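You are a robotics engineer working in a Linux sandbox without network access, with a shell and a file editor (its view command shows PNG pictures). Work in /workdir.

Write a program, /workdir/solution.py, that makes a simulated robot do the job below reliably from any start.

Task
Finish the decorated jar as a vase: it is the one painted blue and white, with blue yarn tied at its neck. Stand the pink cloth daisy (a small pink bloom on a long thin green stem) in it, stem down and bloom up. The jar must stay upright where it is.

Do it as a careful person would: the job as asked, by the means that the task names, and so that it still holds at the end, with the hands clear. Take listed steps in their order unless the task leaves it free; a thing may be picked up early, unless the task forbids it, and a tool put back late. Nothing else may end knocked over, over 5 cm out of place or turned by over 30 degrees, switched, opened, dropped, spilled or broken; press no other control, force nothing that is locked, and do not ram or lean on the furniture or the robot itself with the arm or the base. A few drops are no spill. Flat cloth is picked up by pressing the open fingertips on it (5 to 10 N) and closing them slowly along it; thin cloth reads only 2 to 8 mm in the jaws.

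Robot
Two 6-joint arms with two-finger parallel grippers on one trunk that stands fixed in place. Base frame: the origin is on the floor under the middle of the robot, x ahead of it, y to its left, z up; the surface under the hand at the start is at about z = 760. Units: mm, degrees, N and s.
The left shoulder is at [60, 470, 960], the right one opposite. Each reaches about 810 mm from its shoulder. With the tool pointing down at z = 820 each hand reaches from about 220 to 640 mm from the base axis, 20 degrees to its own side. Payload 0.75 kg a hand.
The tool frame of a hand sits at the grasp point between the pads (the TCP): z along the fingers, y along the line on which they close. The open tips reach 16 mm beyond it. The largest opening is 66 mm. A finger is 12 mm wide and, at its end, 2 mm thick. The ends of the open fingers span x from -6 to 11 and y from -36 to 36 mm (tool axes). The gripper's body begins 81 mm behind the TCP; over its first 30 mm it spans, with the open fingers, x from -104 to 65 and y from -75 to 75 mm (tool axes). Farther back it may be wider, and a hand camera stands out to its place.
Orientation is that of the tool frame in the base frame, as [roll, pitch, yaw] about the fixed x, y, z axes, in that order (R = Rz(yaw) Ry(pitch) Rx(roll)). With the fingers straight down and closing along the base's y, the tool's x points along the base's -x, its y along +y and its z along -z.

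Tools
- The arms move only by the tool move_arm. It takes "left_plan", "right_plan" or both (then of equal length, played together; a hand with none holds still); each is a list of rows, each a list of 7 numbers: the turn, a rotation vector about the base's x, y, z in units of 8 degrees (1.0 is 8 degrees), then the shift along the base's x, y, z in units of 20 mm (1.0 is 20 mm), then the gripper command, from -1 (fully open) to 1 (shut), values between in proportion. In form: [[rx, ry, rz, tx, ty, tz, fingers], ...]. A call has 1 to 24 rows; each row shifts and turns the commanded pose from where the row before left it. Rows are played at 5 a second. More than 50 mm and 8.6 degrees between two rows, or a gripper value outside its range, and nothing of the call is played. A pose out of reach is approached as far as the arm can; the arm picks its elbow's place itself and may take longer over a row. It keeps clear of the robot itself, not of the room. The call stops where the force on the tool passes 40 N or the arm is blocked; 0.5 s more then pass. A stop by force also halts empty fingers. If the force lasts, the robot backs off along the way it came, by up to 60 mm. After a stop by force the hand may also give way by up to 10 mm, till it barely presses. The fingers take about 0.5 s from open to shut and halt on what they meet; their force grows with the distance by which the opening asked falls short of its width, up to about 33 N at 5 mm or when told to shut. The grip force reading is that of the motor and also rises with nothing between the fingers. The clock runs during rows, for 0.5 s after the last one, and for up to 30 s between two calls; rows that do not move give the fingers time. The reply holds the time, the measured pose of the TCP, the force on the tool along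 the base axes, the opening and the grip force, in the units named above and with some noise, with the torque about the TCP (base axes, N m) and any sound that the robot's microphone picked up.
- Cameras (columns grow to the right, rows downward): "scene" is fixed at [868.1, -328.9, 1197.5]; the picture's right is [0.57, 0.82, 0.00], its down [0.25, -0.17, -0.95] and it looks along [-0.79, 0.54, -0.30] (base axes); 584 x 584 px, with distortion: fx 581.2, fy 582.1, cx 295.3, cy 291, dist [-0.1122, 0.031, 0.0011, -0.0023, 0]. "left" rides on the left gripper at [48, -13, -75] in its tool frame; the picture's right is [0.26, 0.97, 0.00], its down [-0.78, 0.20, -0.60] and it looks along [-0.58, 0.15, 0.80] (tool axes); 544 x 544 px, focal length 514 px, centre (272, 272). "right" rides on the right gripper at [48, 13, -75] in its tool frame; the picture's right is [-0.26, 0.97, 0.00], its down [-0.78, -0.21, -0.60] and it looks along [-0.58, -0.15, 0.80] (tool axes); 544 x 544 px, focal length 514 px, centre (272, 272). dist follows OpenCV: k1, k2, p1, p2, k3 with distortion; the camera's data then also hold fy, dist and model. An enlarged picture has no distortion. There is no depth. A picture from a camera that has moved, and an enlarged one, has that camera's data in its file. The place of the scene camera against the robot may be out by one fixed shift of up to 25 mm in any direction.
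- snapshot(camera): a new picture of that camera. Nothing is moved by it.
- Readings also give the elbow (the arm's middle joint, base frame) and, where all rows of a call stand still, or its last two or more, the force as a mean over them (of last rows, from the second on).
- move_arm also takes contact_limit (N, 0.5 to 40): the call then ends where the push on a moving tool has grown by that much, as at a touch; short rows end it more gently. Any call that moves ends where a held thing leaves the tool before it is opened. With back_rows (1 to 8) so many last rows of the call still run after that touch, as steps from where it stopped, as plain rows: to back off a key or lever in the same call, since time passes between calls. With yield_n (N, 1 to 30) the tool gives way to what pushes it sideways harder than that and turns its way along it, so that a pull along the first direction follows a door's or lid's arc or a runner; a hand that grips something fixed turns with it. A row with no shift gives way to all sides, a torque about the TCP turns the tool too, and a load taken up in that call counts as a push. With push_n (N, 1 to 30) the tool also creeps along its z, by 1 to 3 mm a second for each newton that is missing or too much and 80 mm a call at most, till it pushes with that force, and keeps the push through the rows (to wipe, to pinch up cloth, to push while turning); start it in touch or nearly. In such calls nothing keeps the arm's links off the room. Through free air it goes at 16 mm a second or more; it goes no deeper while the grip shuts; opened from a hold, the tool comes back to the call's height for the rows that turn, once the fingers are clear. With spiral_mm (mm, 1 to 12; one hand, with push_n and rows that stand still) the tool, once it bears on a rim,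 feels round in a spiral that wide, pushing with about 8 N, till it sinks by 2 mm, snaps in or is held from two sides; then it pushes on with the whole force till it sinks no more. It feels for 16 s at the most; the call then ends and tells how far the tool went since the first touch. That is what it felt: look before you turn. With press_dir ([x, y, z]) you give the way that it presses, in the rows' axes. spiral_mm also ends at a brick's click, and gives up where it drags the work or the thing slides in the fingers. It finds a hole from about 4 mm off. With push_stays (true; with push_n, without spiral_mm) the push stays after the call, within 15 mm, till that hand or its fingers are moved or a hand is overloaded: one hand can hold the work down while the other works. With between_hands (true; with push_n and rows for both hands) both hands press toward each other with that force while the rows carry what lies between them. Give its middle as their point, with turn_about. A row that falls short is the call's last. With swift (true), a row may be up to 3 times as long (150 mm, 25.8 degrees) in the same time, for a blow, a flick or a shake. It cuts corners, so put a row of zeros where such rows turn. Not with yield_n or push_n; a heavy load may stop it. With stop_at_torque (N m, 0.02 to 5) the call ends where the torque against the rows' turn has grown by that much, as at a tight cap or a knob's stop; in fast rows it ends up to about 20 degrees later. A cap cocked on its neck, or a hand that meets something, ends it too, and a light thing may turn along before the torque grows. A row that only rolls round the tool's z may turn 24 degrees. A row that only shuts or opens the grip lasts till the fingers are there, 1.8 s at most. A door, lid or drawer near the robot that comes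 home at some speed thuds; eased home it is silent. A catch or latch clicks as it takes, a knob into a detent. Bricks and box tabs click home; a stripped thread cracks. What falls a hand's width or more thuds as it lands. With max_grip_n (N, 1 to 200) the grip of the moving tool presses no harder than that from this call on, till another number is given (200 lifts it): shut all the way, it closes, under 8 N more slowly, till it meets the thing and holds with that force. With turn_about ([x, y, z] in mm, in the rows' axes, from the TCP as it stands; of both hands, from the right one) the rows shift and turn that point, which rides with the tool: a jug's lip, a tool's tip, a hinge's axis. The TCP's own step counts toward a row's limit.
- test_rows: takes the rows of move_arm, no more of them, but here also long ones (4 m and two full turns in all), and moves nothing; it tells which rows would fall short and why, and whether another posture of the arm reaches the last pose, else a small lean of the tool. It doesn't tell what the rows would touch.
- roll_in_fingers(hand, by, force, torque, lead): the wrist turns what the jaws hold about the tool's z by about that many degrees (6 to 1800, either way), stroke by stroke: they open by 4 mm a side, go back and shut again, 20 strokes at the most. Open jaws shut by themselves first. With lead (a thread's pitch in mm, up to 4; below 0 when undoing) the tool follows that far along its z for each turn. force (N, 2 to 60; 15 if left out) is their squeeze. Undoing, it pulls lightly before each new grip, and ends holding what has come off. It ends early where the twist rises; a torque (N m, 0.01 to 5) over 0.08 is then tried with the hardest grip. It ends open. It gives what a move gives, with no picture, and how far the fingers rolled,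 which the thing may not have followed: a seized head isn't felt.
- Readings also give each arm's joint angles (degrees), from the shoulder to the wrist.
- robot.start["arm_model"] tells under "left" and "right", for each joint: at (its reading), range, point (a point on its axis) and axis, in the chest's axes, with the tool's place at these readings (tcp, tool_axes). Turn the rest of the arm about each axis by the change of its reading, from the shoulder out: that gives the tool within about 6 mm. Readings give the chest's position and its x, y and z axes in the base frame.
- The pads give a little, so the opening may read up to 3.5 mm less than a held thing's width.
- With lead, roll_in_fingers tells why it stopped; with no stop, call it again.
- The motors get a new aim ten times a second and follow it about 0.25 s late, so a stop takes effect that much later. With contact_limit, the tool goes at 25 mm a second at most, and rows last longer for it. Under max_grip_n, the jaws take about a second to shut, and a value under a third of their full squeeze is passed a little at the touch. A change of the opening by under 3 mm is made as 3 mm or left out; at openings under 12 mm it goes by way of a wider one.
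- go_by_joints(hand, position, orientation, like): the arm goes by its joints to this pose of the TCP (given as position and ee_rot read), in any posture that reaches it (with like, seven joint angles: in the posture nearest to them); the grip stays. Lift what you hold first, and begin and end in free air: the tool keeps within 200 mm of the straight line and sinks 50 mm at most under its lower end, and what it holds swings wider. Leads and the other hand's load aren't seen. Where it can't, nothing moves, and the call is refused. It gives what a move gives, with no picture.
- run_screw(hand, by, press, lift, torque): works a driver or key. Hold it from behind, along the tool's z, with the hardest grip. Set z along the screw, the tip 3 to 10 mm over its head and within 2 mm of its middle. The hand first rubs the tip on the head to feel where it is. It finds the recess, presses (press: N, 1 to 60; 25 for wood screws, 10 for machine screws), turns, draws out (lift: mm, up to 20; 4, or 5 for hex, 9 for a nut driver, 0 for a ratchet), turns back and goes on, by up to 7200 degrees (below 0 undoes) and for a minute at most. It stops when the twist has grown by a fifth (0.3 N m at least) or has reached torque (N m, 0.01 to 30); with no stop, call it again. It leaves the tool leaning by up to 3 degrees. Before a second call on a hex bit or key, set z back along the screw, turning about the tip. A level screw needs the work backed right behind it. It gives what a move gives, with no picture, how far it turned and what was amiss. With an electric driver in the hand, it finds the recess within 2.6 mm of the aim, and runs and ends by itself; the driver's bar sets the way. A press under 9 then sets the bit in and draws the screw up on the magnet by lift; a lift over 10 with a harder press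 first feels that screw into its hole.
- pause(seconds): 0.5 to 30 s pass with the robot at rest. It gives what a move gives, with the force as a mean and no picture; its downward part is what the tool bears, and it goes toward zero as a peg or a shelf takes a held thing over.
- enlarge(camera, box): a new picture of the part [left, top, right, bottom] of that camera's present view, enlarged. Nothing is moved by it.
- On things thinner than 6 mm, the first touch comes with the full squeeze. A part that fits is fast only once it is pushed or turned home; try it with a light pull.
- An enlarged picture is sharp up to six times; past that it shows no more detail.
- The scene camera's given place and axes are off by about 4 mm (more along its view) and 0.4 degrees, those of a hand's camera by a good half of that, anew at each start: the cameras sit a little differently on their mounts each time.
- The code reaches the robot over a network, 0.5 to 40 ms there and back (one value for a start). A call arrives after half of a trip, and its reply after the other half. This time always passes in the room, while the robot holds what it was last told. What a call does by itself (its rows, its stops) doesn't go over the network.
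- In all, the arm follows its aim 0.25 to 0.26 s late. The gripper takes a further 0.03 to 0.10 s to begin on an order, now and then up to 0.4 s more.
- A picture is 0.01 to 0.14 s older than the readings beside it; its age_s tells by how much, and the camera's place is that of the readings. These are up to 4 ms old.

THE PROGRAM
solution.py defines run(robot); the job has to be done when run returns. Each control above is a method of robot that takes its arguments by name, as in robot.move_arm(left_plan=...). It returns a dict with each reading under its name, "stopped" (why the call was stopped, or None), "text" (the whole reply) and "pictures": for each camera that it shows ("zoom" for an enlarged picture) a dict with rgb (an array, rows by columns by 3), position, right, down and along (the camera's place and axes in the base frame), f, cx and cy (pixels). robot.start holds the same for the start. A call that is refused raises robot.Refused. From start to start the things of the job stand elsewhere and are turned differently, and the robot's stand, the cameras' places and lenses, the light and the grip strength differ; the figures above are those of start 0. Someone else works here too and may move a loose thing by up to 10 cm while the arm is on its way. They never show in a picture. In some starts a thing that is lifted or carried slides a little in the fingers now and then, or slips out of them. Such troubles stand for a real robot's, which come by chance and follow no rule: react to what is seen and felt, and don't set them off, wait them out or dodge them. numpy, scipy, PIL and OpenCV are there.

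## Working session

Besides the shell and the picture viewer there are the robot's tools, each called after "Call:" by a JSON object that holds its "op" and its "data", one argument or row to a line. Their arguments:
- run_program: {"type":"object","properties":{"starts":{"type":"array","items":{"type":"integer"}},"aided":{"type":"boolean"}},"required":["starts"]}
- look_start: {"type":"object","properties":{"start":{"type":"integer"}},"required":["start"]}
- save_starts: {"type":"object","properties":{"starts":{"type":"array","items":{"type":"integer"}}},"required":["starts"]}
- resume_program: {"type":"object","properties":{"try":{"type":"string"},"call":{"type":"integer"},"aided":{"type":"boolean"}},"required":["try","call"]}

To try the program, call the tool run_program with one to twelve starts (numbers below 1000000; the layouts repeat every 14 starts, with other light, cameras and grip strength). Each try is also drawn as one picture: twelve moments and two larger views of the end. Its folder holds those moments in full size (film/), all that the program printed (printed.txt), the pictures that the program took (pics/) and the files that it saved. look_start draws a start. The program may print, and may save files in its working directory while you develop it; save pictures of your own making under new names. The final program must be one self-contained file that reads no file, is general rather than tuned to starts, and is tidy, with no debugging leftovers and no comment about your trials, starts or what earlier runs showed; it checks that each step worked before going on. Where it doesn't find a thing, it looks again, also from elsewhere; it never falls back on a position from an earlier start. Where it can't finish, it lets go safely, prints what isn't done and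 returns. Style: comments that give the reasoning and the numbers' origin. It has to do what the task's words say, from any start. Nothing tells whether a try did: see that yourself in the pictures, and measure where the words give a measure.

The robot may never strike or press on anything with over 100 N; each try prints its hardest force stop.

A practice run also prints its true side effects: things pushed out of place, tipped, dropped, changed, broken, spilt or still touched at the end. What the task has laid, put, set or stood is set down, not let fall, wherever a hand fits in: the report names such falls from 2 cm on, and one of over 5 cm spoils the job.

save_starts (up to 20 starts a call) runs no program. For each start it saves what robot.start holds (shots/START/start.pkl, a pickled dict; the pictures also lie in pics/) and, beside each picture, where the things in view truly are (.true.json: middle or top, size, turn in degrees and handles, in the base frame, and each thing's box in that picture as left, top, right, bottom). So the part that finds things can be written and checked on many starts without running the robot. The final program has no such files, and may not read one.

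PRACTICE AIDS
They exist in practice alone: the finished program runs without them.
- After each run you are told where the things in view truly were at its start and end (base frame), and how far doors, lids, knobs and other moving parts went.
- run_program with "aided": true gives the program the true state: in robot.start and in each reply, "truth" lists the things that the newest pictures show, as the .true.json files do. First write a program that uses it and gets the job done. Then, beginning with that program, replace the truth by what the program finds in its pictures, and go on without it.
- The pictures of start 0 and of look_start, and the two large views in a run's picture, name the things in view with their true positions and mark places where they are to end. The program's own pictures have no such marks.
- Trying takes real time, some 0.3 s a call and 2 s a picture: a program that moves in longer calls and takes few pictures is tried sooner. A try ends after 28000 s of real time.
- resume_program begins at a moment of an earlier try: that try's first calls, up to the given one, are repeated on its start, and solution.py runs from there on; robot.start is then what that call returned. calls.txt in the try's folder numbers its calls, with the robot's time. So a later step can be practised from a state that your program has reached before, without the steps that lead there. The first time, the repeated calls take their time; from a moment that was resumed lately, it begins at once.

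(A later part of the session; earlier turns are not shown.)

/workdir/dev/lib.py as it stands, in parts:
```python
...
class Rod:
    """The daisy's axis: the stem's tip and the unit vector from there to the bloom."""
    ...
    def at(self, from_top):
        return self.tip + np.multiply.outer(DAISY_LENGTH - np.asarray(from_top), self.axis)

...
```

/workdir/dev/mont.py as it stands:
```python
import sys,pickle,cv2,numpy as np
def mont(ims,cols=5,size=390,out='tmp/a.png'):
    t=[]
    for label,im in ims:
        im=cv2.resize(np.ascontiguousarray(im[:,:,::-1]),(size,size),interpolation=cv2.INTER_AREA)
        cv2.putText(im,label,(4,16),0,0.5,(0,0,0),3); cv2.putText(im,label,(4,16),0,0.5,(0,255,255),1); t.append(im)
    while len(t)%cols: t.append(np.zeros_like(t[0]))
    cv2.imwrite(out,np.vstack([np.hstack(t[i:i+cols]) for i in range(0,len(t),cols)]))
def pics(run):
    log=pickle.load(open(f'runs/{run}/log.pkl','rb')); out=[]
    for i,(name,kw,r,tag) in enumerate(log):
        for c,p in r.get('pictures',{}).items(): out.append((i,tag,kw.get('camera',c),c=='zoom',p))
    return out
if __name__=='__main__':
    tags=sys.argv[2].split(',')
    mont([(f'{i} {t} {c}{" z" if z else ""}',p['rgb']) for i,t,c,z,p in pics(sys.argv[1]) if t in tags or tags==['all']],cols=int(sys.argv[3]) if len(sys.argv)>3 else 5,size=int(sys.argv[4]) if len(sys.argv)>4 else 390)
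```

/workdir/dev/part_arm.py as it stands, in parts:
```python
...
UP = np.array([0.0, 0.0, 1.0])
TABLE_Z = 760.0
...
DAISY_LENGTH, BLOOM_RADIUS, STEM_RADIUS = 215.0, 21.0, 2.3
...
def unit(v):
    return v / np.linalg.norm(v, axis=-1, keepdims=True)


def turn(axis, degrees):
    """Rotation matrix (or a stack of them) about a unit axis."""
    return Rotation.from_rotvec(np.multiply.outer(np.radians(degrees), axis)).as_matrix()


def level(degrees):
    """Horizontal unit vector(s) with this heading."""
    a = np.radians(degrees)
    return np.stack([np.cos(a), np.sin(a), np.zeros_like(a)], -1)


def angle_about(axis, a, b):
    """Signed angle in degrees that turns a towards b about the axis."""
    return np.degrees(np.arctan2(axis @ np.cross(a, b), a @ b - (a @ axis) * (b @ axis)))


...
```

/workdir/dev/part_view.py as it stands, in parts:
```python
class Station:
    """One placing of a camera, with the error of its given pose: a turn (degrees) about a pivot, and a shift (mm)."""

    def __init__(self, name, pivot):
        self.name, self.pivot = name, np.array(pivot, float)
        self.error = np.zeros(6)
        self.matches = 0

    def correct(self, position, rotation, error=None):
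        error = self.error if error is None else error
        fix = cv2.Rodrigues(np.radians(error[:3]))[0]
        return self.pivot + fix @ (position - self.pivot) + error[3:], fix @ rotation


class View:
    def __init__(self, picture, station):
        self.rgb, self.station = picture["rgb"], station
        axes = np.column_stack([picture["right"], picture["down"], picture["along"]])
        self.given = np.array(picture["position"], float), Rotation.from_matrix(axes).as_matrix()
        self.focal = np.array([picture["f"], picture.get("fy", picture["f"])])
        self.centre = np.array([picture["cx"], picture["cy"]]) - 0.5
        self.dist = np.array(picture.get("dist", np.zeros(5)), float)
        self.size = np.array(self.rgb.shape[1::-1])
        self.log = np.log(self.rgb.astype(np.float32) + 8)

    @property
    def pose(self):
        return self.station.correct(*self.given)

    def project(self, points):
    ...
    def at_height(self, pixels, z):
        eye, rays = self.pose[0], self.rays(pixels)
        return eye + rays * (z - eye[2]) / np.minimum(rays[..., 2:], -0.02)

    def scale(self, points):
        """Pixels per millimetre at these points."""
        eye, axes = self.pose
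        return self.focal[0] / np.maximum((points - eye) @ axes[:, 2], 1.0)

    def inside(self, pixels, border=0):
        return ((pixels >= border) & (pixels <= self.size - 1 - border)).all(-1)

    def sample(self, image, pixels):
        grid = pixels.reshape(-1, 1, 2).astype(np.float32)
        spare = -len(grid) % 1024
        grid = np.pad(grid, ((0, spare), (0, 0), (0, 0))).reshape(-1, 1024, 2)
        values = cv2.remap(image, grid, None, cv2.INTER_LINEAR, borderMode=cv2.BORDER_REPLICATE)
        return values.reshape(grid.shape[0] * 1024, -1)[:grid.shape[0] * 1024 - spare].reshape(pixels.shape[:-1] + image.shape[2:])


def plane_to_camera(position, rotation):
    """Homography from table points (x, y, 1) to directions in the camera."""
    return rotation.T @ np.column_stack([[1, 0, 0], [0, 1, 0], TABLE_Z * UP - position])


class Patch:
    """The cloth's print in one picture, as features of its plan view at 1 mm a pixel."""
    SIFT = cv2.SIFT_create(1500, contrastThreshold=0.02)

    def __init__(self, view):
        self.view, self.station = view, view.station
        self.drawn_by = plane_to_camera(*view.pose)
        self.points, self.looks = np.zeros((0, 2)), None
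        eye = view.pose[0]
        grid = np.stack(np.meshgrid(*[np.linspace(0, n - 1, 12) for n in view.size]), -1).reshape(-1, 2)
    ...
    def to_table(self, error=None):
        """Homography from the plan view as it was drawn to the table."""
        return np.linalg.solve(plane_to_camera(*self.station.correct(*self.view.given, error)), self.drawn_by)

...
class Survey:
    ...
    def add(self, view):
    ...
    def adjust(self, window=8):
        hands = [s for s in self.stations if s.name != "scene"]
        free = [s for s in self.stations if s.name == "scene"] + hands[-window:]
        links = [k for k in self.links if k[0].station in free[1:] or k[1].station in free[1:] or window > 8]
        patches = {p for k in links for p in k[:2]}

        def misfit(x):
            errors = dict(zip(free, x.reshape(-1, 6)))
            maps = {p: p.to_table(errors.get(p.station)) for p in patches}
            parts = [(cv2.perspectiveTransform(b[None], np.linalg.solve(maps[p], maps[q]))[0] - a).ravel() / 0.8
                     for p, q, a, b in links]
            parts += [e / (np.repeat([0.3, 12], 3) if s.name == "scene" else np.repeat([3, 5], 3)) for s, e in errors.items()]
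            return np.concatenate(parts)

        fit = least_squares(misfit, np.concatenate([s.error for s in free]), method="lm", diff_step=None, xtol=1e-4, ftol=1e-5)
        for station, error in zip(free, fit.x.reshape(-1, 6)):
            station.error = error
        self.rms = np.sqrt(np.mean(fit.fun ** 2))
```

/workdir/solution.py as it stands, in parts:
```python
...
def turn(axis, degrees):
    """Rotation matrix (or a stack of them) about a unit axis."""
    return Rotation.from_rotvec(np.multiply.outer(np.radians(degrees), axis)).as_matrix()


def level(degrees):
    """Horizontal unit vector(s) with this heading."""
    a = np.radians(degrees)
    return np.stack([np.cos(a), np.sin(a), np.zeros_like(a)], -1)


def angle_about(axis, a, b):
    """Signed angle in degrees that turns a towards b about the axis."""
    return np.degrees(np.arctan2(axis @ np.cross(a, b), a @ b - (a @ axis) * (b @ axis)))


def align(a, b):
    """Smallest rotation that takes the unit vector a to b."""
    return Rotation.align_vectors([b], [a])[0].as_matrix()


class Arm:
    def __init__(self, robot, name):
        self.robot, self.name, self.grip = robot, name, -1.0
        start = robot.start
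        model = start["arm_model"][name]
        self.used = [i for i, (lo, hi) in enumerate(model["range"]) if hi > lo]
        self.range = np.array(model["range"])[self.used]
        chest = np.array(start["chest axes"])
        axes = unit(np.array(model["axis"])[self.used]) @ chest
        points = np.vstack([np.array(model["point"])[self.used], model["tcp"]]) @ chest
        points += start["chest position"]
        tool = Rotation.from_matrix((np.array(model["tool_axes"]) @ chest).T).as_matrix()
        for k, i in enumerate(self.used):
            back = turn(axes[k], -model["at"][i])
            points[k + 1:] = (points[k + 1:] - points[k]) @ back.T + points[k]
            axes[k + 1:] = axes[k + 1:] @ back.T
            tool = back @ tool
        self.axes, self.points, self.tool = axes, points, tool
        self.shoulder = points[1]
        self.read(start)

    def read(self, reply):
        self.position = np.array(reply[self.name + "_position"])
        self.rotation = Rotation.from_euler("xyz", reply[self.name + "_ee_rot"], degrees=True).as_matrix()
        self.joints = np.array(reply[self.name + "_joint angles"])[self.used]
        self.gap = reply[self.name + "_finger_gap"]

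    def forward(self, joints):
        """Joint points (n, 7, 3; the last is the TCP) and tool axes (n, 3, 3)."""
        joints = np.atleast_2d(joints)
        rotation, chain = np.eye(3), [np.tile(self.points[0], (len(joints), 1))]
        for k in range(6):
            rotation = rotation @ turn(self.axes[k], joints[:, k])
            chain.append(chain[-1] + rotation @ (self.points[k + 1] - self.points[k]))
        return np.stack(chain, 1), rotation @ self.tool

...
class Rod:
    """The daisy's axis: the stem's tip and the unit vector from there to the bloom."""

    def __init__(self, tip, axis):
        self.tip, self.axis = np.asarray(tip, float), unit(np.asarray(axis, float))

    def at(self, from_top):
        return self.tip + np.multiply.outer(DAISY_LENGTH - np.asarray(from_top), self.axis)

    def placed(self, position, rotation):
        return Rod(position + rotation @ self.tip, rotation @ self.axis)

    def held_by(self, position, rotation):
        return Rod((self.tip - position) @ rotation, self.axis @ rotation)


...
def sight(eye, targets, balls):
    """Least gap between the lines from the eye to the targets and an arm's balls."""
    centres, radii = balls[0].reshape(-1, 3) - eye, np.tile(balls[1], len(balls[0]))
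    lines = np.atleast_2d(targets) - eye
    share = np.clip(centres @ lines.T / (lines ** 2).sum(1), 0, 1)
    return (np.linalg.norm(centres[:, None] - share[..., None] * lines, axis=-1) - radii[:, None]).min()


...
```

View /workdir/tmp/a.png

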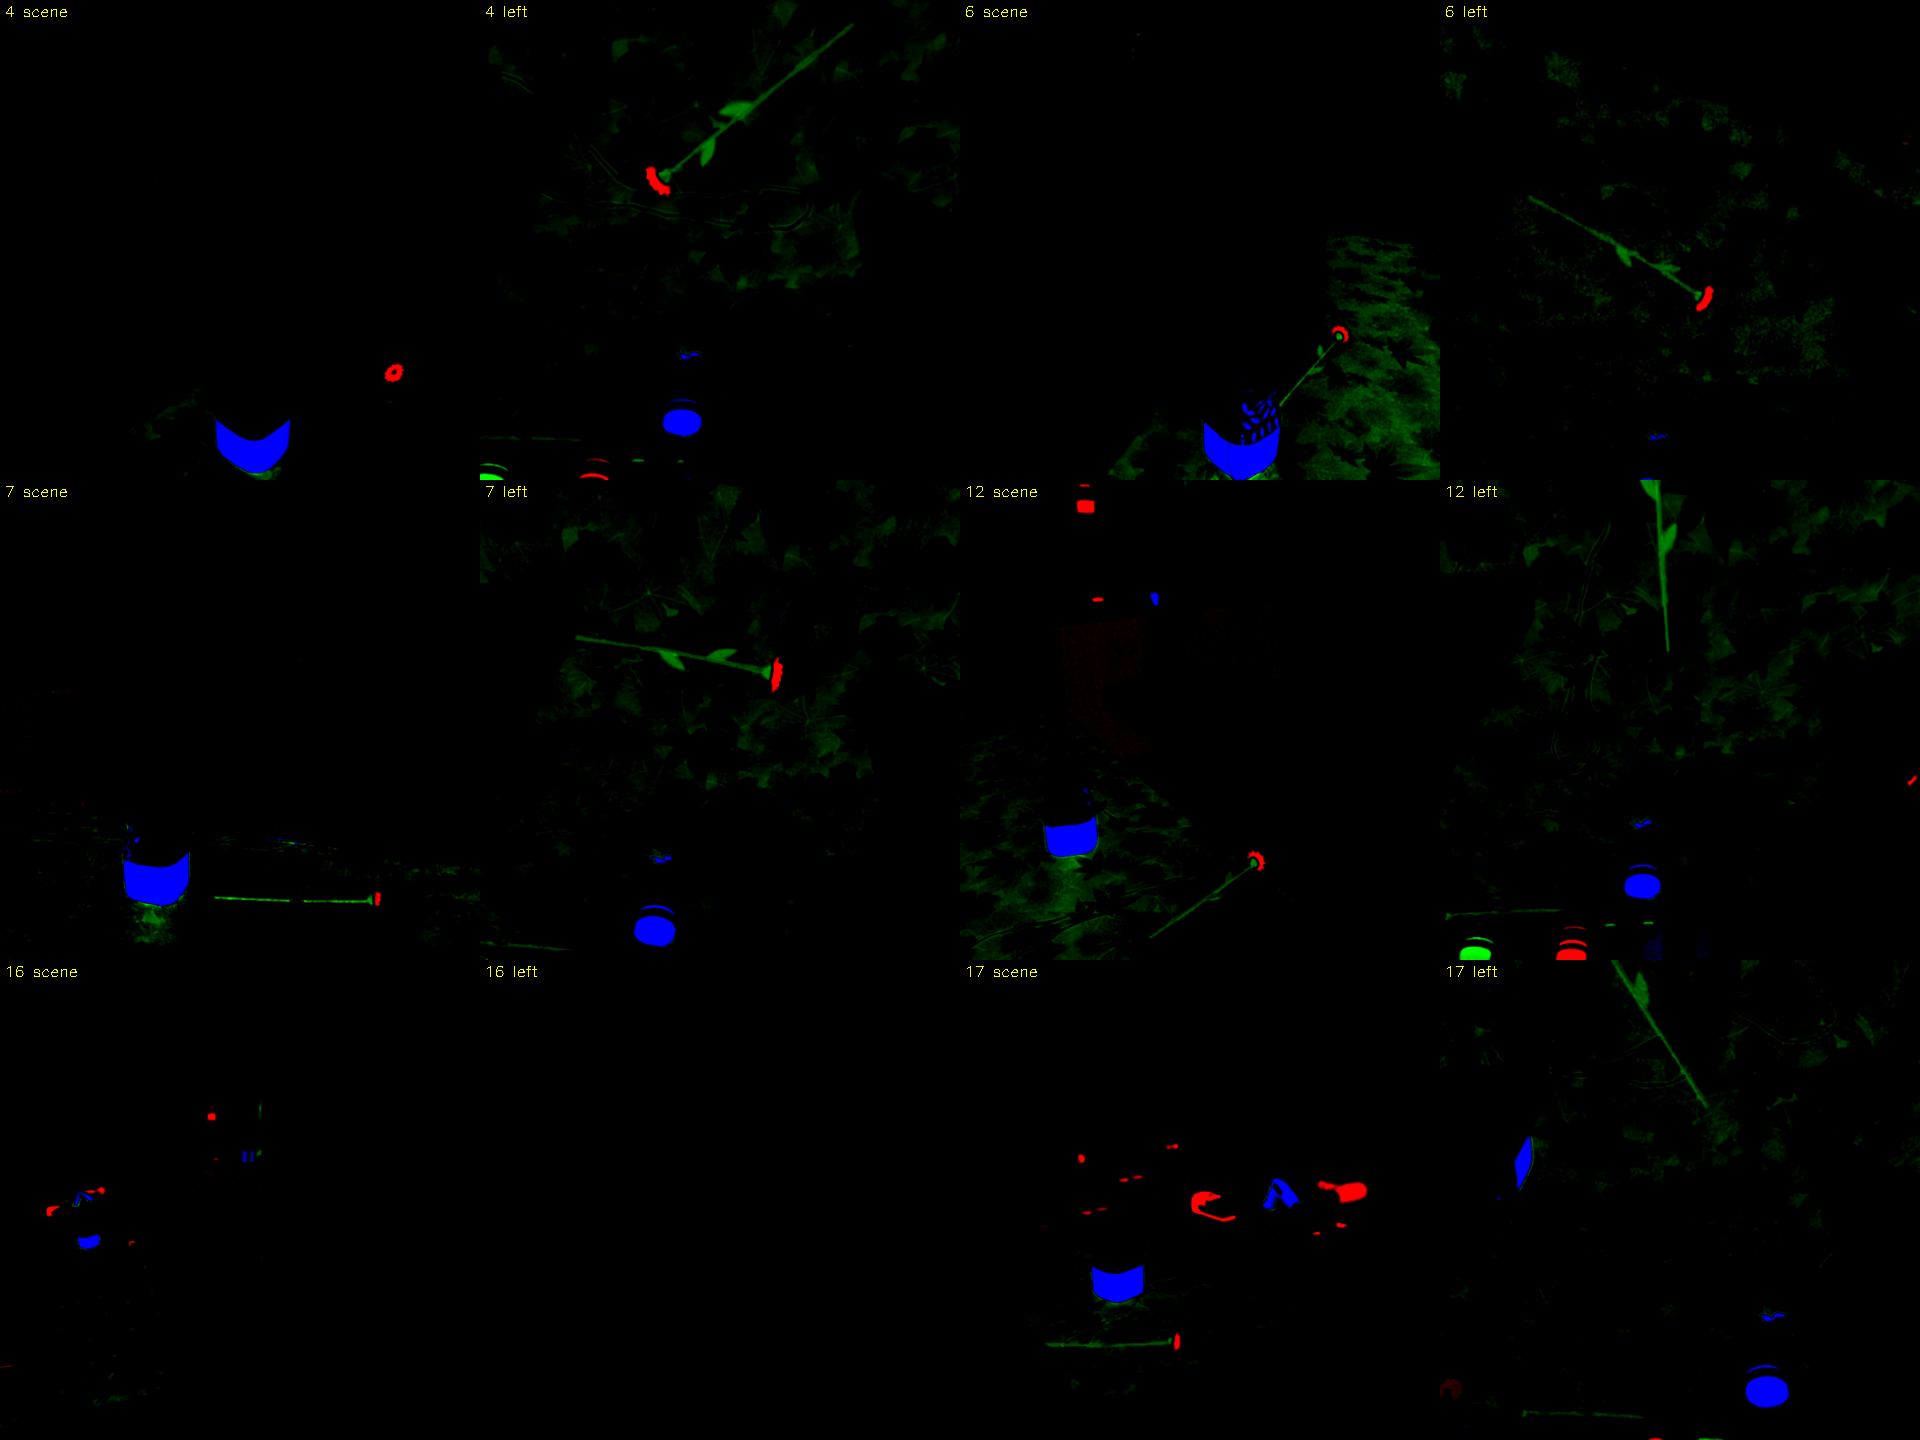

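```bash
cd /workdir; cat > dev/part_find.py <<'EOF'


def ramp(value, low, high):
    return np.clip((value - low) / (high - low), 0, 1)


def colours(view):
    red, green, blue = cv2.GaussianBlur(view.log, (0, 0), 0.8).transpose(2, 0, 1)
    view.pink = ramp(red - green, 0.15, 0.35) * ramp(blue - green + 0.15 * (red - green), -0.05, 0.08)
    view.teal = ramp(green - red, 0.3, 0.5) * ramp(blue - green, -0.12, 0.02)
    bright = ramp(green - np.median(green), -0.9, -0.5)
    view.white = ramp(blue - green, -0.12, -0.02) * (1 - view.teal) * bright
    view.cloth = ramp(green - blue, 0.05, 0.2) * ramp(green - red, 0.0, 0.1)
    view.tint = np.dstack([green - red, 0.4 * (green - blue), 0.35 * green])


def read(view, image, points):
    pixels = view.project(points)
    return view.sample(image, pixels) * view.inside(pixels)


def blobs(view, image, height, least, most):
    """Places at this height of the patches in a colour map whose area (mm2) lies in the range."""
    _, _, stats, centres = cv2.connectedComponentsWithStats(cv2.dilate((image > 0.5).astype(np.uint8), np.ones((3, 3))))
    if len(centres) < 2:
        return []
    places = view.at_height(centres[1:], height)
    areas = stats[1:, cv2.CC_STAT_AREA] / view.scale(places) ** 2
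    return list(places[(areas > least) & (areas < most) & (stats[1:, cv2.CC_STAT_AREA] > 15) & (np.linalg.norm(places, axis=1) < 1500)])


def jar_fit(view, places):
    """How much a jar at each place agrees with the picture, up to 1."""
    towards = unit((view.pose[0] - places.mean(0)) * [1, 1, 0])
    front = turn(UP, np.arange(-80, 81, 16)) @ towards
    sides = np.outer([-47, -43, 43, 47], np.cross(UP, towards))
    def mean_at(image, ring, heights):
        points = (ring[:, None] + np.outer(heights, UP)).reshape(-1, 3)
        return read(view, image, places[:, None] + points).mean(1)
    teal = mean_at(view.teal, 37 * front, np.arange(3, 50, 6.5))
    white = mean_at(view.white, 36 * front, np.arange(64, 106, 8))
    spill = mean_at(view.teal, sides, [12, 24, 36, 48]) + mean_at(view.teal, 46 * front, [0])
    return 0.6 * teal + 0.4 * white - 0.3 * spill, teal, white


def find_jar(views):
    best = (0, None)
    tried = []
    for view in views:
        for place in blobs(view, view.teal, TABLE_Z + 28, 400, 9000):
            place = place * [1, 1, 0] + TABLE_Z * UP + 28 * unit((place - view.pose[0]) * [1, 1, 0])
            if any(np.linalg.norm(place - p) < 25 for p in tried):
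                continue
            for reach in (40, 10):
                steps = np.linspace(-reach, reach, 17)
                places = place + np.stack(np.meshgrid(steps, steps, 0), -1).reshape(-1, 3)
                fits = np.array([jar_fit(v, places) for v in views])
                total = fits[:, 0].sum(0)
                weights = np.maximum(total - 0.97 * total.max(), 0) + 1e-9
                place = weights @ places / weights.sum()
            tried.append(place)
            score, teal, white = fits[:, :, total.argmax()].T
            if DEBUG: print('   jar?', place.round(), score.round(2), teal.round(2), white.round(2))
            score = np.max(score * (teal > 0.55) * (white > 0.3))
            if score > best[0]:
                best = (score, place)
    return best[1]


def stem_evidence(view, points, axes):
    """For lines sampled at points (n, m, 3): how much each sample looks like a piece of stem."""
    across = STEM_RADIUS * unit(np.cross(axes[:, None], points - view.pose[0]))
    middle = view.project(points)
    step = view.project(points + across) - middle
    left, inner_a, inner_b, right = (view.sample(view.tint, middle + k * step) for k in (-1.7, -0.45, 0.45, 1.7))
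    inner = (inner_a + inner_b) / 2
    contrast = np.minimum(np.linalg.norm(inner - left, axis=-1), np.linalg.norm(inner - right, axis=-1))
    greener = np.minimum(inner_a[..., 0], inner_b[..., 0]) - np.maximum(left[..., 0], right[..., 0])
    change = np.linalg.norm(np.diff(inner, axis=1), axis=-1)
    change = np.minimum(np.c_[change[:, :1], change], np.c_[change, change[:, -1:]])
    green = ramp(inner[..., 0], 0.05, 0.25) * ramp(inner[..., 1], 0.0, 0.08)
    return np.clip((contrast + np.clip(greener, -0.1, 0.1) - 1.5 * change - 0.04) / 0.15, -0.3, 1) * green * view.inside(middle)


def trace(view, guess, pivot, spin, swing, slide, span):
    """Best line near the guess: turned about the spin axis and slid sideways. Returns (mm of stem seen, Rod)."""
    marks = np.linspace(*span, 36)
    centre, axis = guess.at(pivot), guess.axis
    reach = np.abs(marks - pivot).max()
    for turns, slides in ((np.arange(-swing, swing, 130 / reach), np.arange(-slide, slide + 0.1, 1.5)),
                          (np.linspace(-1, 1, 13) * 200 / reach, np.linspace(-2, 2, 11))):
        axes = np.repeat(turn(spin, turns) @ axis, len(slides), 0)
        centres = centre + unit(np.cross(spin, axes)) * np.tile(slides, len(turns))[:, None]
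        points = centres[:, None] + (pivot - marks)[:, None] * axes[:, None]
        scores = stem_evidence(view, points, axes).mean(1) * (span[1] - span[0])
        centre, axis = centres[scores.argmax()], axes[scores.argmax()]
    return scores.max(), Rod(centre - (DAISY_LENGTH - pivot) * axis, axis)


def bloom_fit(view, rod, shifts):
    """How much the picture shows the bloom at the rod's top, moved along it by each shift."""
    spokes = turn(rod.axis, np.arange(0, 360, 15)) @ unit(np.cross(rod.axis, view.pose[0] - rod.tip))
    def ring(radius, depth):
        return read(view, view.pink, rod.at(depth - shifts)[:, None] + radius * spokes).mean(1)
    return (ring(10, 6) + ring(15, 3.5)) / 2 - (ring(27, 1) + ring(27, 7)) / 2


def slide_to_bloom(views, rod, reach):
    shifts = np.arange(-reach, reach + 0.1, 0.5)
    fits = np.array([bloom_fit(v, rod, shifts) for v in views])
    total = fits.sum(0)
    weights = np.maximum(total - 0.85 * total.max(), 0) + 1e-9
    return fits[:, total.argmax()].max(), Rod(rod.tip + weights @ shifts / weights.sum() * rod.axis, rod.axis)


LYING_SLOPE = (BLOOM_RADIUS - STEM_RADIUS) / DAISY_LENGTH


def find_lying(view):
    found = []
    for place in blobs(view, view.pink, TABLE_Z + BLOOM_RADIUS, 90, 2600):
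        axis = unit(np.array([1, 0, LYING_SLOPE]))
        seen, rod = trace(view, Rod(place - (DAISY_LENGTH - 4) * axis, axis), 4, UP, 180, 9, (20, DAISY_LENGTH - 8))
        bloom, rod = slide_to_bloom([view], rod, 20)
        if DEBUG: print('   daisy?', place.round(), round(seen), round(bloom, 2), rod.at(0).round(), np.degrees(np.arctan2(*rod.axis[1::-1])).round(1))
        found.append((seen, bloom, rod))
    return found
DEBUG=False
EOF
python3 - <<'EOF'
s=open('/workdir/dev/part_view.py').read()
s=s.replace("        self.log = np.log(self.rgb.astype(np.float32) + 8)\n","        self.log = np.log(self.rgb.astype(np.float32) + 8)\n        colours(self)\n")
s=s.replace("if k[0].station in free[1:] or k[1].station in free[1:] or window > 8]","if k[0].station in free or k[1].station in free]")
open('/workdir/dev/part_view.py','w').write(s)
EOF
cat dev/part_arm.py dev/part_plan.py dev/part_view.py dev/part_find.py > dev/lib.py
cat > dev/t8.py <<'EOF'
import sys,pickle,time,json; sys.path.insert(0,'dev')
import lib
from lib import *
np.set_printoptions(precision=1,suppress=True,linewidth=200)
for s in range(20):
    d=pickle.load(open(f'shots/{s}/start.pkl','rb')); T={t['name']:t for t in json.load(open(f'shots/{s}/pics/000_scene.true.json'))['things']}
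    S=Survey(); V=[]; t0=time.time()
    for c in ['scene','left','right']:
        v=View(d['pictures'][c],Station(c,d.get(c+'_position',d['pictures'][c]['position']))); S.add(v); V.append(v)
    t1=time.time()
    j=find_jar(V); t2=time.time()
    dz=T['cloth daisy']; top=np.array(dz['centre'])+107.5*level(float(dz['yaw']))
    out=[]
    for v in V:
        for seen,bloom,rod in find_lying(v):
            e=rod.at(0)-top; h=level(float(dz['yaw'])); ok=np.linalg.norm(e)<50
            if ok: out.append(f"{v.station.name[0]}:{seen:.0f}/{bloom:.2f} al {e@h:.0f} lat {e@np.cross(UP,h):.0f} yaw {angle_about(UP,h,rod.axis):.1f}")
            elif seen>20: out.append(f"[{v.station.name[0]} FALSE {seen:.0f}/{bloom:.2f}]")
    print(s,[v.station.matches for v in V],'jar',None if j is None else (j-T['leaf-patterned jar']['centre'])[:2],' | '.join(out),f'{t1-t0:.1f} {t2-t1:.1f} {time.time()-t2:.1f}s')
EOF
python3 dev/t8.py
```

```text
0 [np.int64(186), np.int64(48), np.int64(138)] jar [-3.7 -4.9] s:167/0.47 al -2 lat -0 yaw -0.3 | l:55/0.47 al -2 lat 2 yaw -1.4 | [l FALSE 79/0.08] 1.0 0.1 0.4s
1 [np.int64(319), np.int64(141), np.int64(284)] jar [0.4 3.2] s:77/0.59 al 3 lat 8 yaw 0.1 | l:130/0.54 al -2 lat 1 yaw -0.9 | [l FALSE 34/0.00] | [r FALSE 61/0.37] 1.1 0.0 0.4s
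2 [np.int64(15), 0, np.int64(15)] jar [-1.4 -9.3] s:11/0.29 al 5 lat 16 yaw 1.7 0.7 0.0 0.2s
3 [np.int64(173), np.int64(174), np.int64(125)] jar [ 2.3 -2.9] s:74/0.34 al 3 lat 9 yaw 2.0 | [l FALSE 84/-0.02] | [l FALSE 31/0.14] 1.4 0.1 0.3s
4 [np.int64(105), np.int64(97), np.int64(42)] jar [ 0.1 -2.2] s:22/0.73 al 4 lat 2 yaw 0.4 | l:123/0.64 al 4 lat 5 yaw 0.7 | [l FALSE 35/0.08] 0.8 0.1 0.3s
5 [np.int64(248), np.int64(185), np.int64(117)] jar [-2.5  9. ] s:86/0.43 al 4 lat -5 yaw 0.3 | [l FALSE 37/0.06] 1.2 0.1 0.6s
6 [np.int64(223), np.int64(260), np.int64(183)] jar [-1.5  2.4] s:118/0.42 al 10 lat -5 yaw -0.3 | l:83/0.58 al 9 lat 2 yaw 1.2 0.7 0.0 0.2s
7 [np.int64(225), np.int64(296), np.int64(273)] jar [-2.9  6. ] s:168/0.38 al 8 lat -8 yaw -1.0 | l:110/0.65 al 8 lat -1 yaw -0.2 0.9 0.1 0.3s
8 [np.int64(168), np.int64(113), np.int64(143)] jar [-3.  -1.7] s:81/0.67 al 4 lat 5 yaw -0.2 | l:102/0.70 al 1 lat 2 yaw -0.3 1.5 0.0 0.2s
9 [np.int64(201), np.int64(159), np.int64(178)] jar [2.3 3. ] s:97/0.70 al 2 lat 1 yaw 0.2 | l:124/0.33 al 4 lat 2 yaw 0.2 | r:48/0.52 al 3 lat 0 yaw -0.9 | [r FALSE 45/0.40] 0.7 0.1 0.6s
10 [np.int64(271), np.int64(303), np.int64(140)] jar [-1.2  1.5] s:148/0.39 al 6 lat 4 yaw 0.1 | l:147/0.56 al 3 lat -1 yaw -0.1 1.4 0.1 0.2s
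11 [np.int64(192), np.int64(190), np.int64(130)] jar [-1.8 -4.1] l:109/0.39 al 6 lat -2 yaw -0.2 | [r FALSE 26/0.05] | [r FALSE 34/0.21] | [r FALSE 28/0.36] 0.8 0.1 0.5s
12 [np.int64(221), np.int64(246), np.int64(211)] jar [0.4 2. ] s:121/0.48 al -14 lat -17 yaw -4.2 | [l FALSE 25/-0.00] | [l FALSE 35/0.10] | [l FALSE 31/0.29] 1.4 0.1 0.4s
13 [np.int64(177), np.int64(131), np.int64(46)] jar [-1.8 -2.6] s:154/0.29 al 3 lat 0 yaw 0.3 | l:133/0.72 al 0 lat 6 yaw 0.8 | [l FALSE 38/0.06] | [r FALSE 22/0.37] 0.8 0.1 0.6s
14 [np.int64(181), np.int64(117), np.int64(220)] jar [-3.3 -4.7] s:71/0.41 al -1 lat -2 yaw -0.9 | l:62/0.65 al -1 lat 1 yaw -1.7 1.2 0.1 0.4s
15 [np.int64(220), np.int64(138), np.int64(192)] jar [-1.1  9.6] s:25/0.51 al 2 lat 7 yaw 1.1 | l:138/0.49 al -5 lat -1 yaw -0.4 | [l FALSE 30/-0.01] | [l FALSE 20/0.12] 0.9 0.1 0.3s
16 [np.int64(150), 0, np.int64(150)] jar [-8.8  0.7] s:-1/0.21 al 5 lat 2 yaw -0.4 0.6 0.0 0.1s
17 [np.int64(144), np.int64(157), np.int64(165)] jar [ 1.3 -0.4] s:84/0.49 al 5 lat -7 yaw 0.2 0.9 0.1 0.5s
18 [np.int64(117), np.int64(116), np.int64(47)] jar [ 0.1 -2.6] s:114/0.54 al 7 lat -2 yaw 0.2 | l:135/0.62 al 5 lat 2 yaw 0.5 | [l FALSE 24/0.06] | [l FALSE 35/0.07] 0.8 0.1 0.3s
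19 [np.int64(223), np.int64(180), np.int64(101)] jar [-2.7  6.2] s:59/0.49 al 4 lat -13 yaw -39.2 | [l FALSE 35/0.09] 0.8 0.1 0.4s
```

```bash
cd /workdir; cat > dev/t9.py <<'EOF'
import sys,pickle,time,json; sys.path.insert(0,'dev')
from lib import *
from mont import mont
def draw(v,rod,im=None,col=(255,255,0)):
    im=v.rgb.copy() if im is None else im
    for p in v.project(rod.at(np.array([0,38,107,215.]))): cv2.circle(im,tuple(int(x) for x in np.clip(p,-9999,9999)),5,col,1)
    return im
if __name__=='__main__':
  ims=[]
  for s,c in [(1,'right'),(9,'right'),(0,'left'),(12,'left')]:
    d=pickle.load(open(f'shots/{s}/start.pkl','rb'))
    v=View(d['pictures'][c],Station(c,[0,0,0])); im=v.rgb.copy()
    for seen,bloom,rod in find_lying(v):
        if seen>25: draw(v,rod,im); print(s,seen,bloom,rod.at(0))
    ims.append(cv2.resize(im[420:,:,::-1],None,fx=2.5,fy=2.5,interpolation=cv2.INTER_CUBIC))
  cv2.imwrite('tmp/a.png',np.vstack(ims))
EOF
python3 dev/t9.py
```

```text
1 61.14478 0.36258084 [ 851.02605406 -536.72647543  780.89731325]
9 50.74047 0.501148 [368.67246212 -11.78767121 781.39264844]
9 46.059937 0.418674 [ 872.09382239 -578.29943526  782.89636121]
0 53.41973 0.47623768 [465.19132407 209.83841492 781.4189437 ]
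0 78.817535 0.07506049 [1100.04779956  149.81945905  780.2058058 ]
12 36.6527 0.016598046 [1013.43939007  139.66439686  781.24914491]
12 34.931755 0.3468305 [1053.46004231  123.83309704  779.76520472]
```

View /workdir/tmp/a.png

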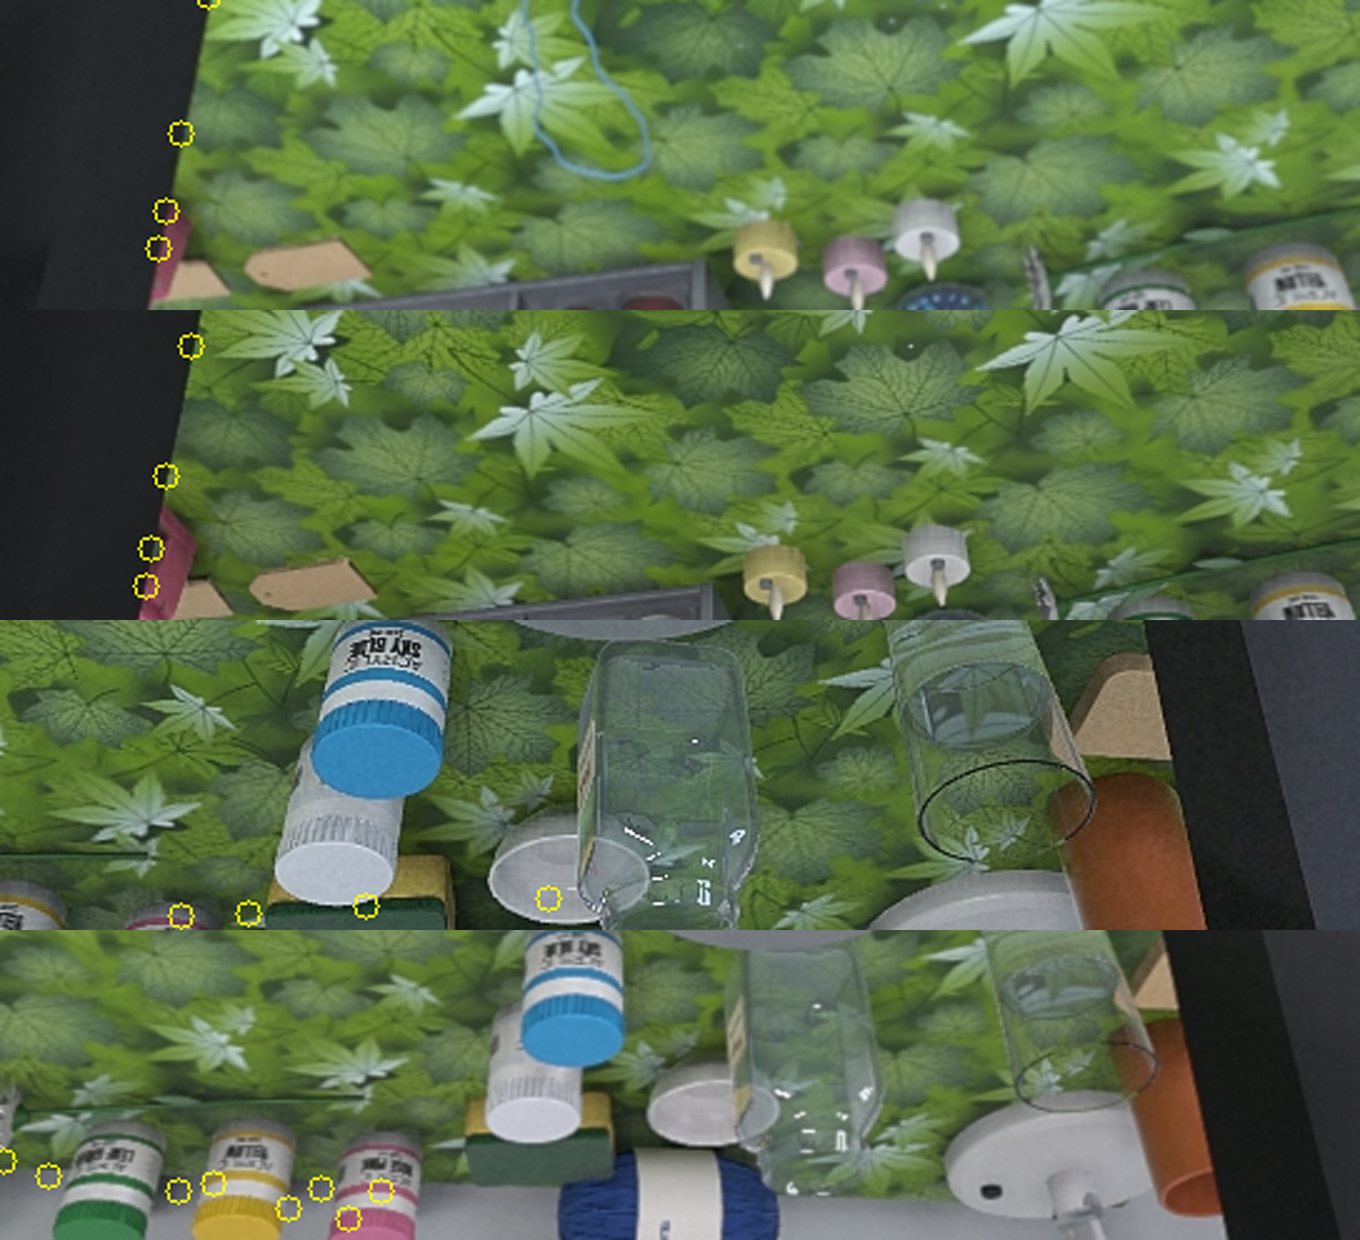

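```bash
cd /workdir; cat > dev/main.py <<'EOF'
"""Stands the pink cloth daisy in the blue and white jar."""
import itertools

import cv2
import numpy as np
from scipy.optimize import least_squares
from scipy.spatial.transform import Rotation

UP = np.array([0.0, 0.0, 1.0])
TABLE_Z = 760.0
JAR_HEIGHT, JAR_RADIUS, JAR_FLOOR, MOUTH_RADIUS = 135.0, 41.0, 6.0, 28.0
DAISY_LENGTH, BLOOM_RADIUS, STEM_RADIUS = 215.0, 21.0, 2.3
LYING_SLOPE = (BLOOM_RADIUS - STEM_RADIUS) / DAISY_LENGTH
GRIP_FROM_TOP = 38.0
PINCH = np.array([2.5, 0.0, 7.0])
OPEN, AJAR, SHUT = -1.0, -0.3, 1.0
SQUEEZE = 15
HOVER = 55.0
LEAN = 8.0
RETREAT = 110.0
PLANK = np.array([[-290.0, -630.0, 770.0], [165.0, 630.0, 840.0]])
POLE = np.array([-250.0, 0.0])
HAND_BALLS = np.array([
    [0, 0, -200, 42], [0, 0, -150, 42], [0, 0, -100, 30], [0, 52, -98, 28], [0, -52, -98, 28],
    [-78, 0, -104, 33], [-42, 0, -118, 26], [48, 0, -85, 20],
    [0, 42, -58, 26], [0, -42, -58, 26], [0, 34, -24, 16], [0, -34, -24, 16]], float)


class Trouble(Exception):
    """A step did not work; the job backs out and looks again."""


# ---------------------------------------------------------------- geometry

def unit(v):
    return v / np.linalg.norm(v, axis=-1, keepdims=True)


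def flat(v):
    """The horizontal direction of v."""
    return unit(v * np.array([1.0, 1.0, 0.0]))


def turn(axis, degrees):
    """Rotation matrix (or a stack of them) about a unit axis."""
    return Rotation.from_rotvec(np.multiply.outer(np.radians(degrees), axis)).as_matrix()


def level(degrees):
    """Horizontal unit vector(s) with this heading."""
    a = np.radians(degrees)
    return np.stack([np.cos(a), np.sin(a), np.zeros_like(a)], -1)


def angle_about(axis, a, b):
    """Signed angle in degrees that turns a towards b about the axis."""
    return np.degrees(np.arctan2(axis @ np.cross(a, b), a @ b - (a @ axis) * (b @ axis)))


def angle_between(a, b):
    return np.degrees(np.arctan2(np.linalg.norm(np.cross(a, b)), a @ b))


def align(a, b):
    """Smallest rotation that takes the unit vector a to b."""
    return Rotation.align_vectors([b], [a])[0].as_matrix()


def distance(a, b):
    return np.linalg.norm(a - b, axis=-1)


def ramp(value, low, high):
    return np.clip((value - low) / (high - low), 0, 1)


class Rod:
    """The daisy's axis: the stem's tip and the unit vector from there to the bloom."""

    def __init__(self, tip, axis):
        self.tip, self.axis = np.asarray(tip, float), unit(np.asarray(axis, float))

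    @classmethod
    def lying(cls, top, heading):
        axis = unit(heading + LYING_SLOPE * UP)
        return cls(np.r_[top[:2], TABLE_Z + BLOOM_RADIUS] - DAISY_LENGTH * axis, axis)

    def at(self, from_top):
        return self.tip + np.multiply.outer(DAISY_LENGTH - np.asarray(from_top), self.axis)

    def at_height(self, z):
        return self.tip + self.axis * (z - self.tip[2]) / self.axis[2]

    def ends(self):
        return self.at([0, DAISY_LENGTH])

    def placed(self, position, rotation):
        """From the axes of a tool at this pose to the base frame."""
        return Rod(position + rotation @ self.tip, rotation @ self.axis)

    def held_by(self, position, rotation):
        """From the base frame to the axes of a tool at this pose."""
        return Rod((self.tip - position) @ rotation, self.axis @ rotation)


# ---------------------------------------------------------------- the arms

class Arm:
    def __init__(self, robot, name):
        self.robot, self.name, self.grip = robot, name, OPEN
        self.station = None
        start = robot.start
        model = start["arm_model"][name]
        self.used = [i for i, (low, high) in enumerate(model["range"]) if high > low]
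        self.range = np.array(model["range"])[self.used]
        chest = np.array(start["chest axes"])
        axes = unit(np.array(model["axis"])[self.used]) @ chest
        points = np.vstack([np.array(model["point"])[self.used], model["tcp"]]) @ chest + start["chest position"]
        tool = Rotation.from_matrix((np.array(model["tool_axes"]) @ chest).T).as_matrix()
        for k, i in enumerate(self.used):
            back = turn(axes[k], -model["at"][i])
            points[k + 1:] = (points[k + 1:] - points[k]) @ back.T + points[k]
            axes[k + 1:] = axes[k + 1:] @ back.T
            tool = back @ tool
        self.axes, self.points, self.tool = axes, points, tool
        self.shoulder = points[1]
        self.read(start)
        eye, camera = camera_pose(start["pictures"][name])
        self.mount = (eye - self.position) @ self.rotation, self.rotation.T @ camera

    def read(self, reply):
        self.position = np.array(reply[self.name + "_position"])
        self.rotation = Rotation.from_euler("xyz", reply[self.name + "_ee_rot"], degrees=True).as_matrix()
        self.joints = np.array(reply[self.name + "_joint angles"])[self.used]
        self.gap = reply[self.name + "_finger_gap"]

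    def forward(self, joints):
        """Joint points (n, 7, 3; the last is the TCP) and tool axes (n, 3, 3)."""
        joints = np.atleast_2d(joints)
        rotation, chain = np.eye(3), [np.tile(self.points[0], (len(joints), 1))]
        for k in range(6):
            rotation = rotation @ turn(self.axes[k], joints[:, k])
            chain.append(chain[-1] + rotation @ (self.points[k + 1] - self.points[k]))
        return np.stack(chain, 1), rotation @ self.tool

    def solve(self, position, rotation):
        ax, (_, shoulder, elbow, _, wrist, _, tcp) = self.axes, self.points
        aim = position + rotation @ self.tool.T @ (wrist - tcp) - shoulder
        upper, fore = elbow - shoulder, wrist - elbow
        a, b, reach = np.linalg.norm([upper, fore, aim], axis=1)
        if not 180 < reach < a + b - 10:
            return None
        q = np.zeros(6)
        q[0] = angle_about(ax[0], np.cross(ax[1], UP), aim)
        q[2] = np.degrees(np.arccos((reach ** 2 - a * a - b * b) / (2 * a * b))) - angle_about(ax[2], upper, fore)
        q[1] = angle_about(ax[1], upper + turn(ax[2], q[2]) @ fore, turn(ax[0], -q[0]) @ aim)
        rest = (turn(ax[0], q[0]) @ turn(ax[1], q[1]) @ turn(ax[2], q[2])).T @ rotation @ self.tool.T
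        frame = np.array([ax[3], ax[4], np.cross(ax[3], ax[4])])
        q[3:] = Rotation.from_matrix(frame @ rest @ frame.T).as_euler("XYX", degrees=True)
        q[5] *= np.sign(ax[5] @ ax[3])
        return q if self.margin(q) > 0 else None

    def solve_all(self, poses):
        """Joint angles for poses that follow each other, or None if one is out of reach or a joint would wrap round."""
        joints = []
        for pose in poses:
            q = self.solve(*pose)
            if q is None or (joints and np.abs(q - joints[-1]).max() > 70):
                return None
            joints.append(q)
        return np.array(joints)

    def margin(self, q):
        return min((q - self.range[:, 0]).min() - 6, (self.range[:, 1] - q).min() - 6, q[..., 4].min() - 15)

    def balls(self, joints=None, hold=None):
        """Centres (n, m, 3) and radii (m) of balls that cover the arm, and the daisy if it is held."""
        chain, rotation = self.forward(self.joints if joints is None else joints)
        steps = np.linspace(0, 1, 6)[:, None]
        links = [chain[:, None, i] * (1 - steps) + chain[:, None, j] * steps for i, j in ((1, 2), (2, 4))]
        riders = HAND_BALLS
        if hold is not None:
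            riders = np.r_[riders, np.c_[hold.at(np.linspace(0, DAISY_LENGTH, 8)), [BLOOM_RADIUS] + 7 * [5]]]
        hand = chain[:, None, 6] + riders[:, :3] @ rotation.transpose(0, 2, 1)
        return np.concatenate(links + [hand], 1), np.r_[np.full(12, 38.0), riders[:, 3]]

    def play(self, positions, rotations, **options):
        turns = Rotation.from_matrix(rotations[1:] @ rotations[:-1].transpose(0, 2, 1)).as_rotvec(degrees=True)
        rows = np.c_[turns / 8, np.diff(positions, axis=0) / 20, np.full(len(turns), self.grip)]
        self.station = None
        for part in np.array_split(rows, -(-len(rows) // 24)):
            reply = self.robot.move_arm(**{self.name + "_plan": part.tolist()}, **options)
            self.read(reply)
            if reply["stopped"]:
                raise Trouble(f"the {self.name} arm was stopped: {reply['stopped']}")

    def follow(self, path):
        chain, rotations = self.forward(path)
        self.play(chain[:, 6], rotations)

    def straight(self, position, rotation, step=20.0, **options):
        swing = Rotation.from_matrix(rotation @ self.rotation.T).as_rotvec()
        count = int(max(distance(position, self.position), 250 * np.linalg.norm(swing)) / step) + 1
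        share = np.r_[np.linspace(0, 1, count + 1), 1][:, None]
        self.play(self.position + share * (position - self.position),
                  Rotation.from_rotvec(share * swing).as_matrix() @ self.rotation, **options)

    def settle(self, position, rotation, step=20.0, within=2.0):
        for _ in range(4):
            self.straight(position, rotation, step)
            if distance(position, self.position) < within:
                return
        if distance(position, self.position) > 10:
            raise Trouble(f"the {self.name} arm does not get to its place")

    def fingers(self, grip, **options):
        self.grip = grip
        self.play(np.zeros((7, 3)), np.tile(np.eye(3), (7, 1, 1)), **options)


# ---------------------------------------------------------------- planning

def room(centres, radii, jar, other=None):
    """Least gap (mm) between these balls and the table, the robot's stand, the jar and the other arm."""
    gaps = [centres[..., 2] - TABLE_Z, distance(centres, np.clip(centres, *PLANK)), distance(centres[..., :2], POLE) - 60]
    if jar is not None:
        gaps.append(np.hypot(np.maximum(distance(centres[..., :2], jar[:2]) - JAR_RADIUS, 0),
                             np.maximum(centres[..., 2] - TABLE_Z - JAR_HEIGHT, 0)))
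    if other is not None:
        gaps.append((distance(centres[..., None, :], other[0].reshape(-1, 3)) - np.tile(other[1], len(other[0]))).min(-1) - 20)
    return (np.min(gaps, 0) - radii).min(-1)


def sight(eye, targets, balls):
    """Least gap between the lines from the eye to the targets and an arm's balls."""
    centres, radii = balls[0].reshape(-1, 3) - eye, np.tile(balls[1], len(balls[0]))
    lines = np.atleast_2d(targets) - eye
    share = np.clip(centres @ lines.T / (lines ** 2).sum(1), 0, 1)
    return (distance(centres[:, None], share[..., None] * lines) - radii[:, None]).min()


DETOURS = sorted(itertools.product((0, -12, 12, -25, 25), (0, -8, -18, -32), (0, -14, 14), (0, -0.25, 0.25)),
                 key=lambda d: np.linalg.norm(np.multiply(d, (1, 0.8, 0.8, 40))))


def route(arm, start, goal, jar, other=None, hold=None):
    for *bulge, lead in DETOURS:
        def path_of(count):
            share = (1 - np.cos(np.linspace(0, np.pi, count + 1)))[:, None] / 2
            return start + share * (goal - start) + np.sin(np.pi * share) * np.r_[bulge, lead * (goal - start)[3:]]
        path = path_of(30)
        if path[:, 2].min() < min(30, start[2], goal[2]) - 0.1 or arm.margin(path) < min(0, arm.margin(start)) - 0.1:
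            continue
        centres, radii = arm.balls(path, hold)
        gaps = room(centres, radii, jar, other)
        travel = np.r_[0, np.cumsum(distance(centres[1:], centres[:-1]).max(1))]
        wanted = np.minimum(45, np.minimum(gaps[0] + travel / 8, gaps[-1] + (travel[-1] - travel) / 8) - 6)
        if (gaps >= wanted).all():
            chain, rotations = arm.forward(path)
            swings = Rotation.from_matrix(rotations[1:] @ rotations[:-1].transpose(0, 2, 1)).magnitude()
            return path_of(int(30 * max(distance(chain[1:, 6], chain[:-1, 6]).max() / 40, swings.max() / 0.12)) + 2)
    return None


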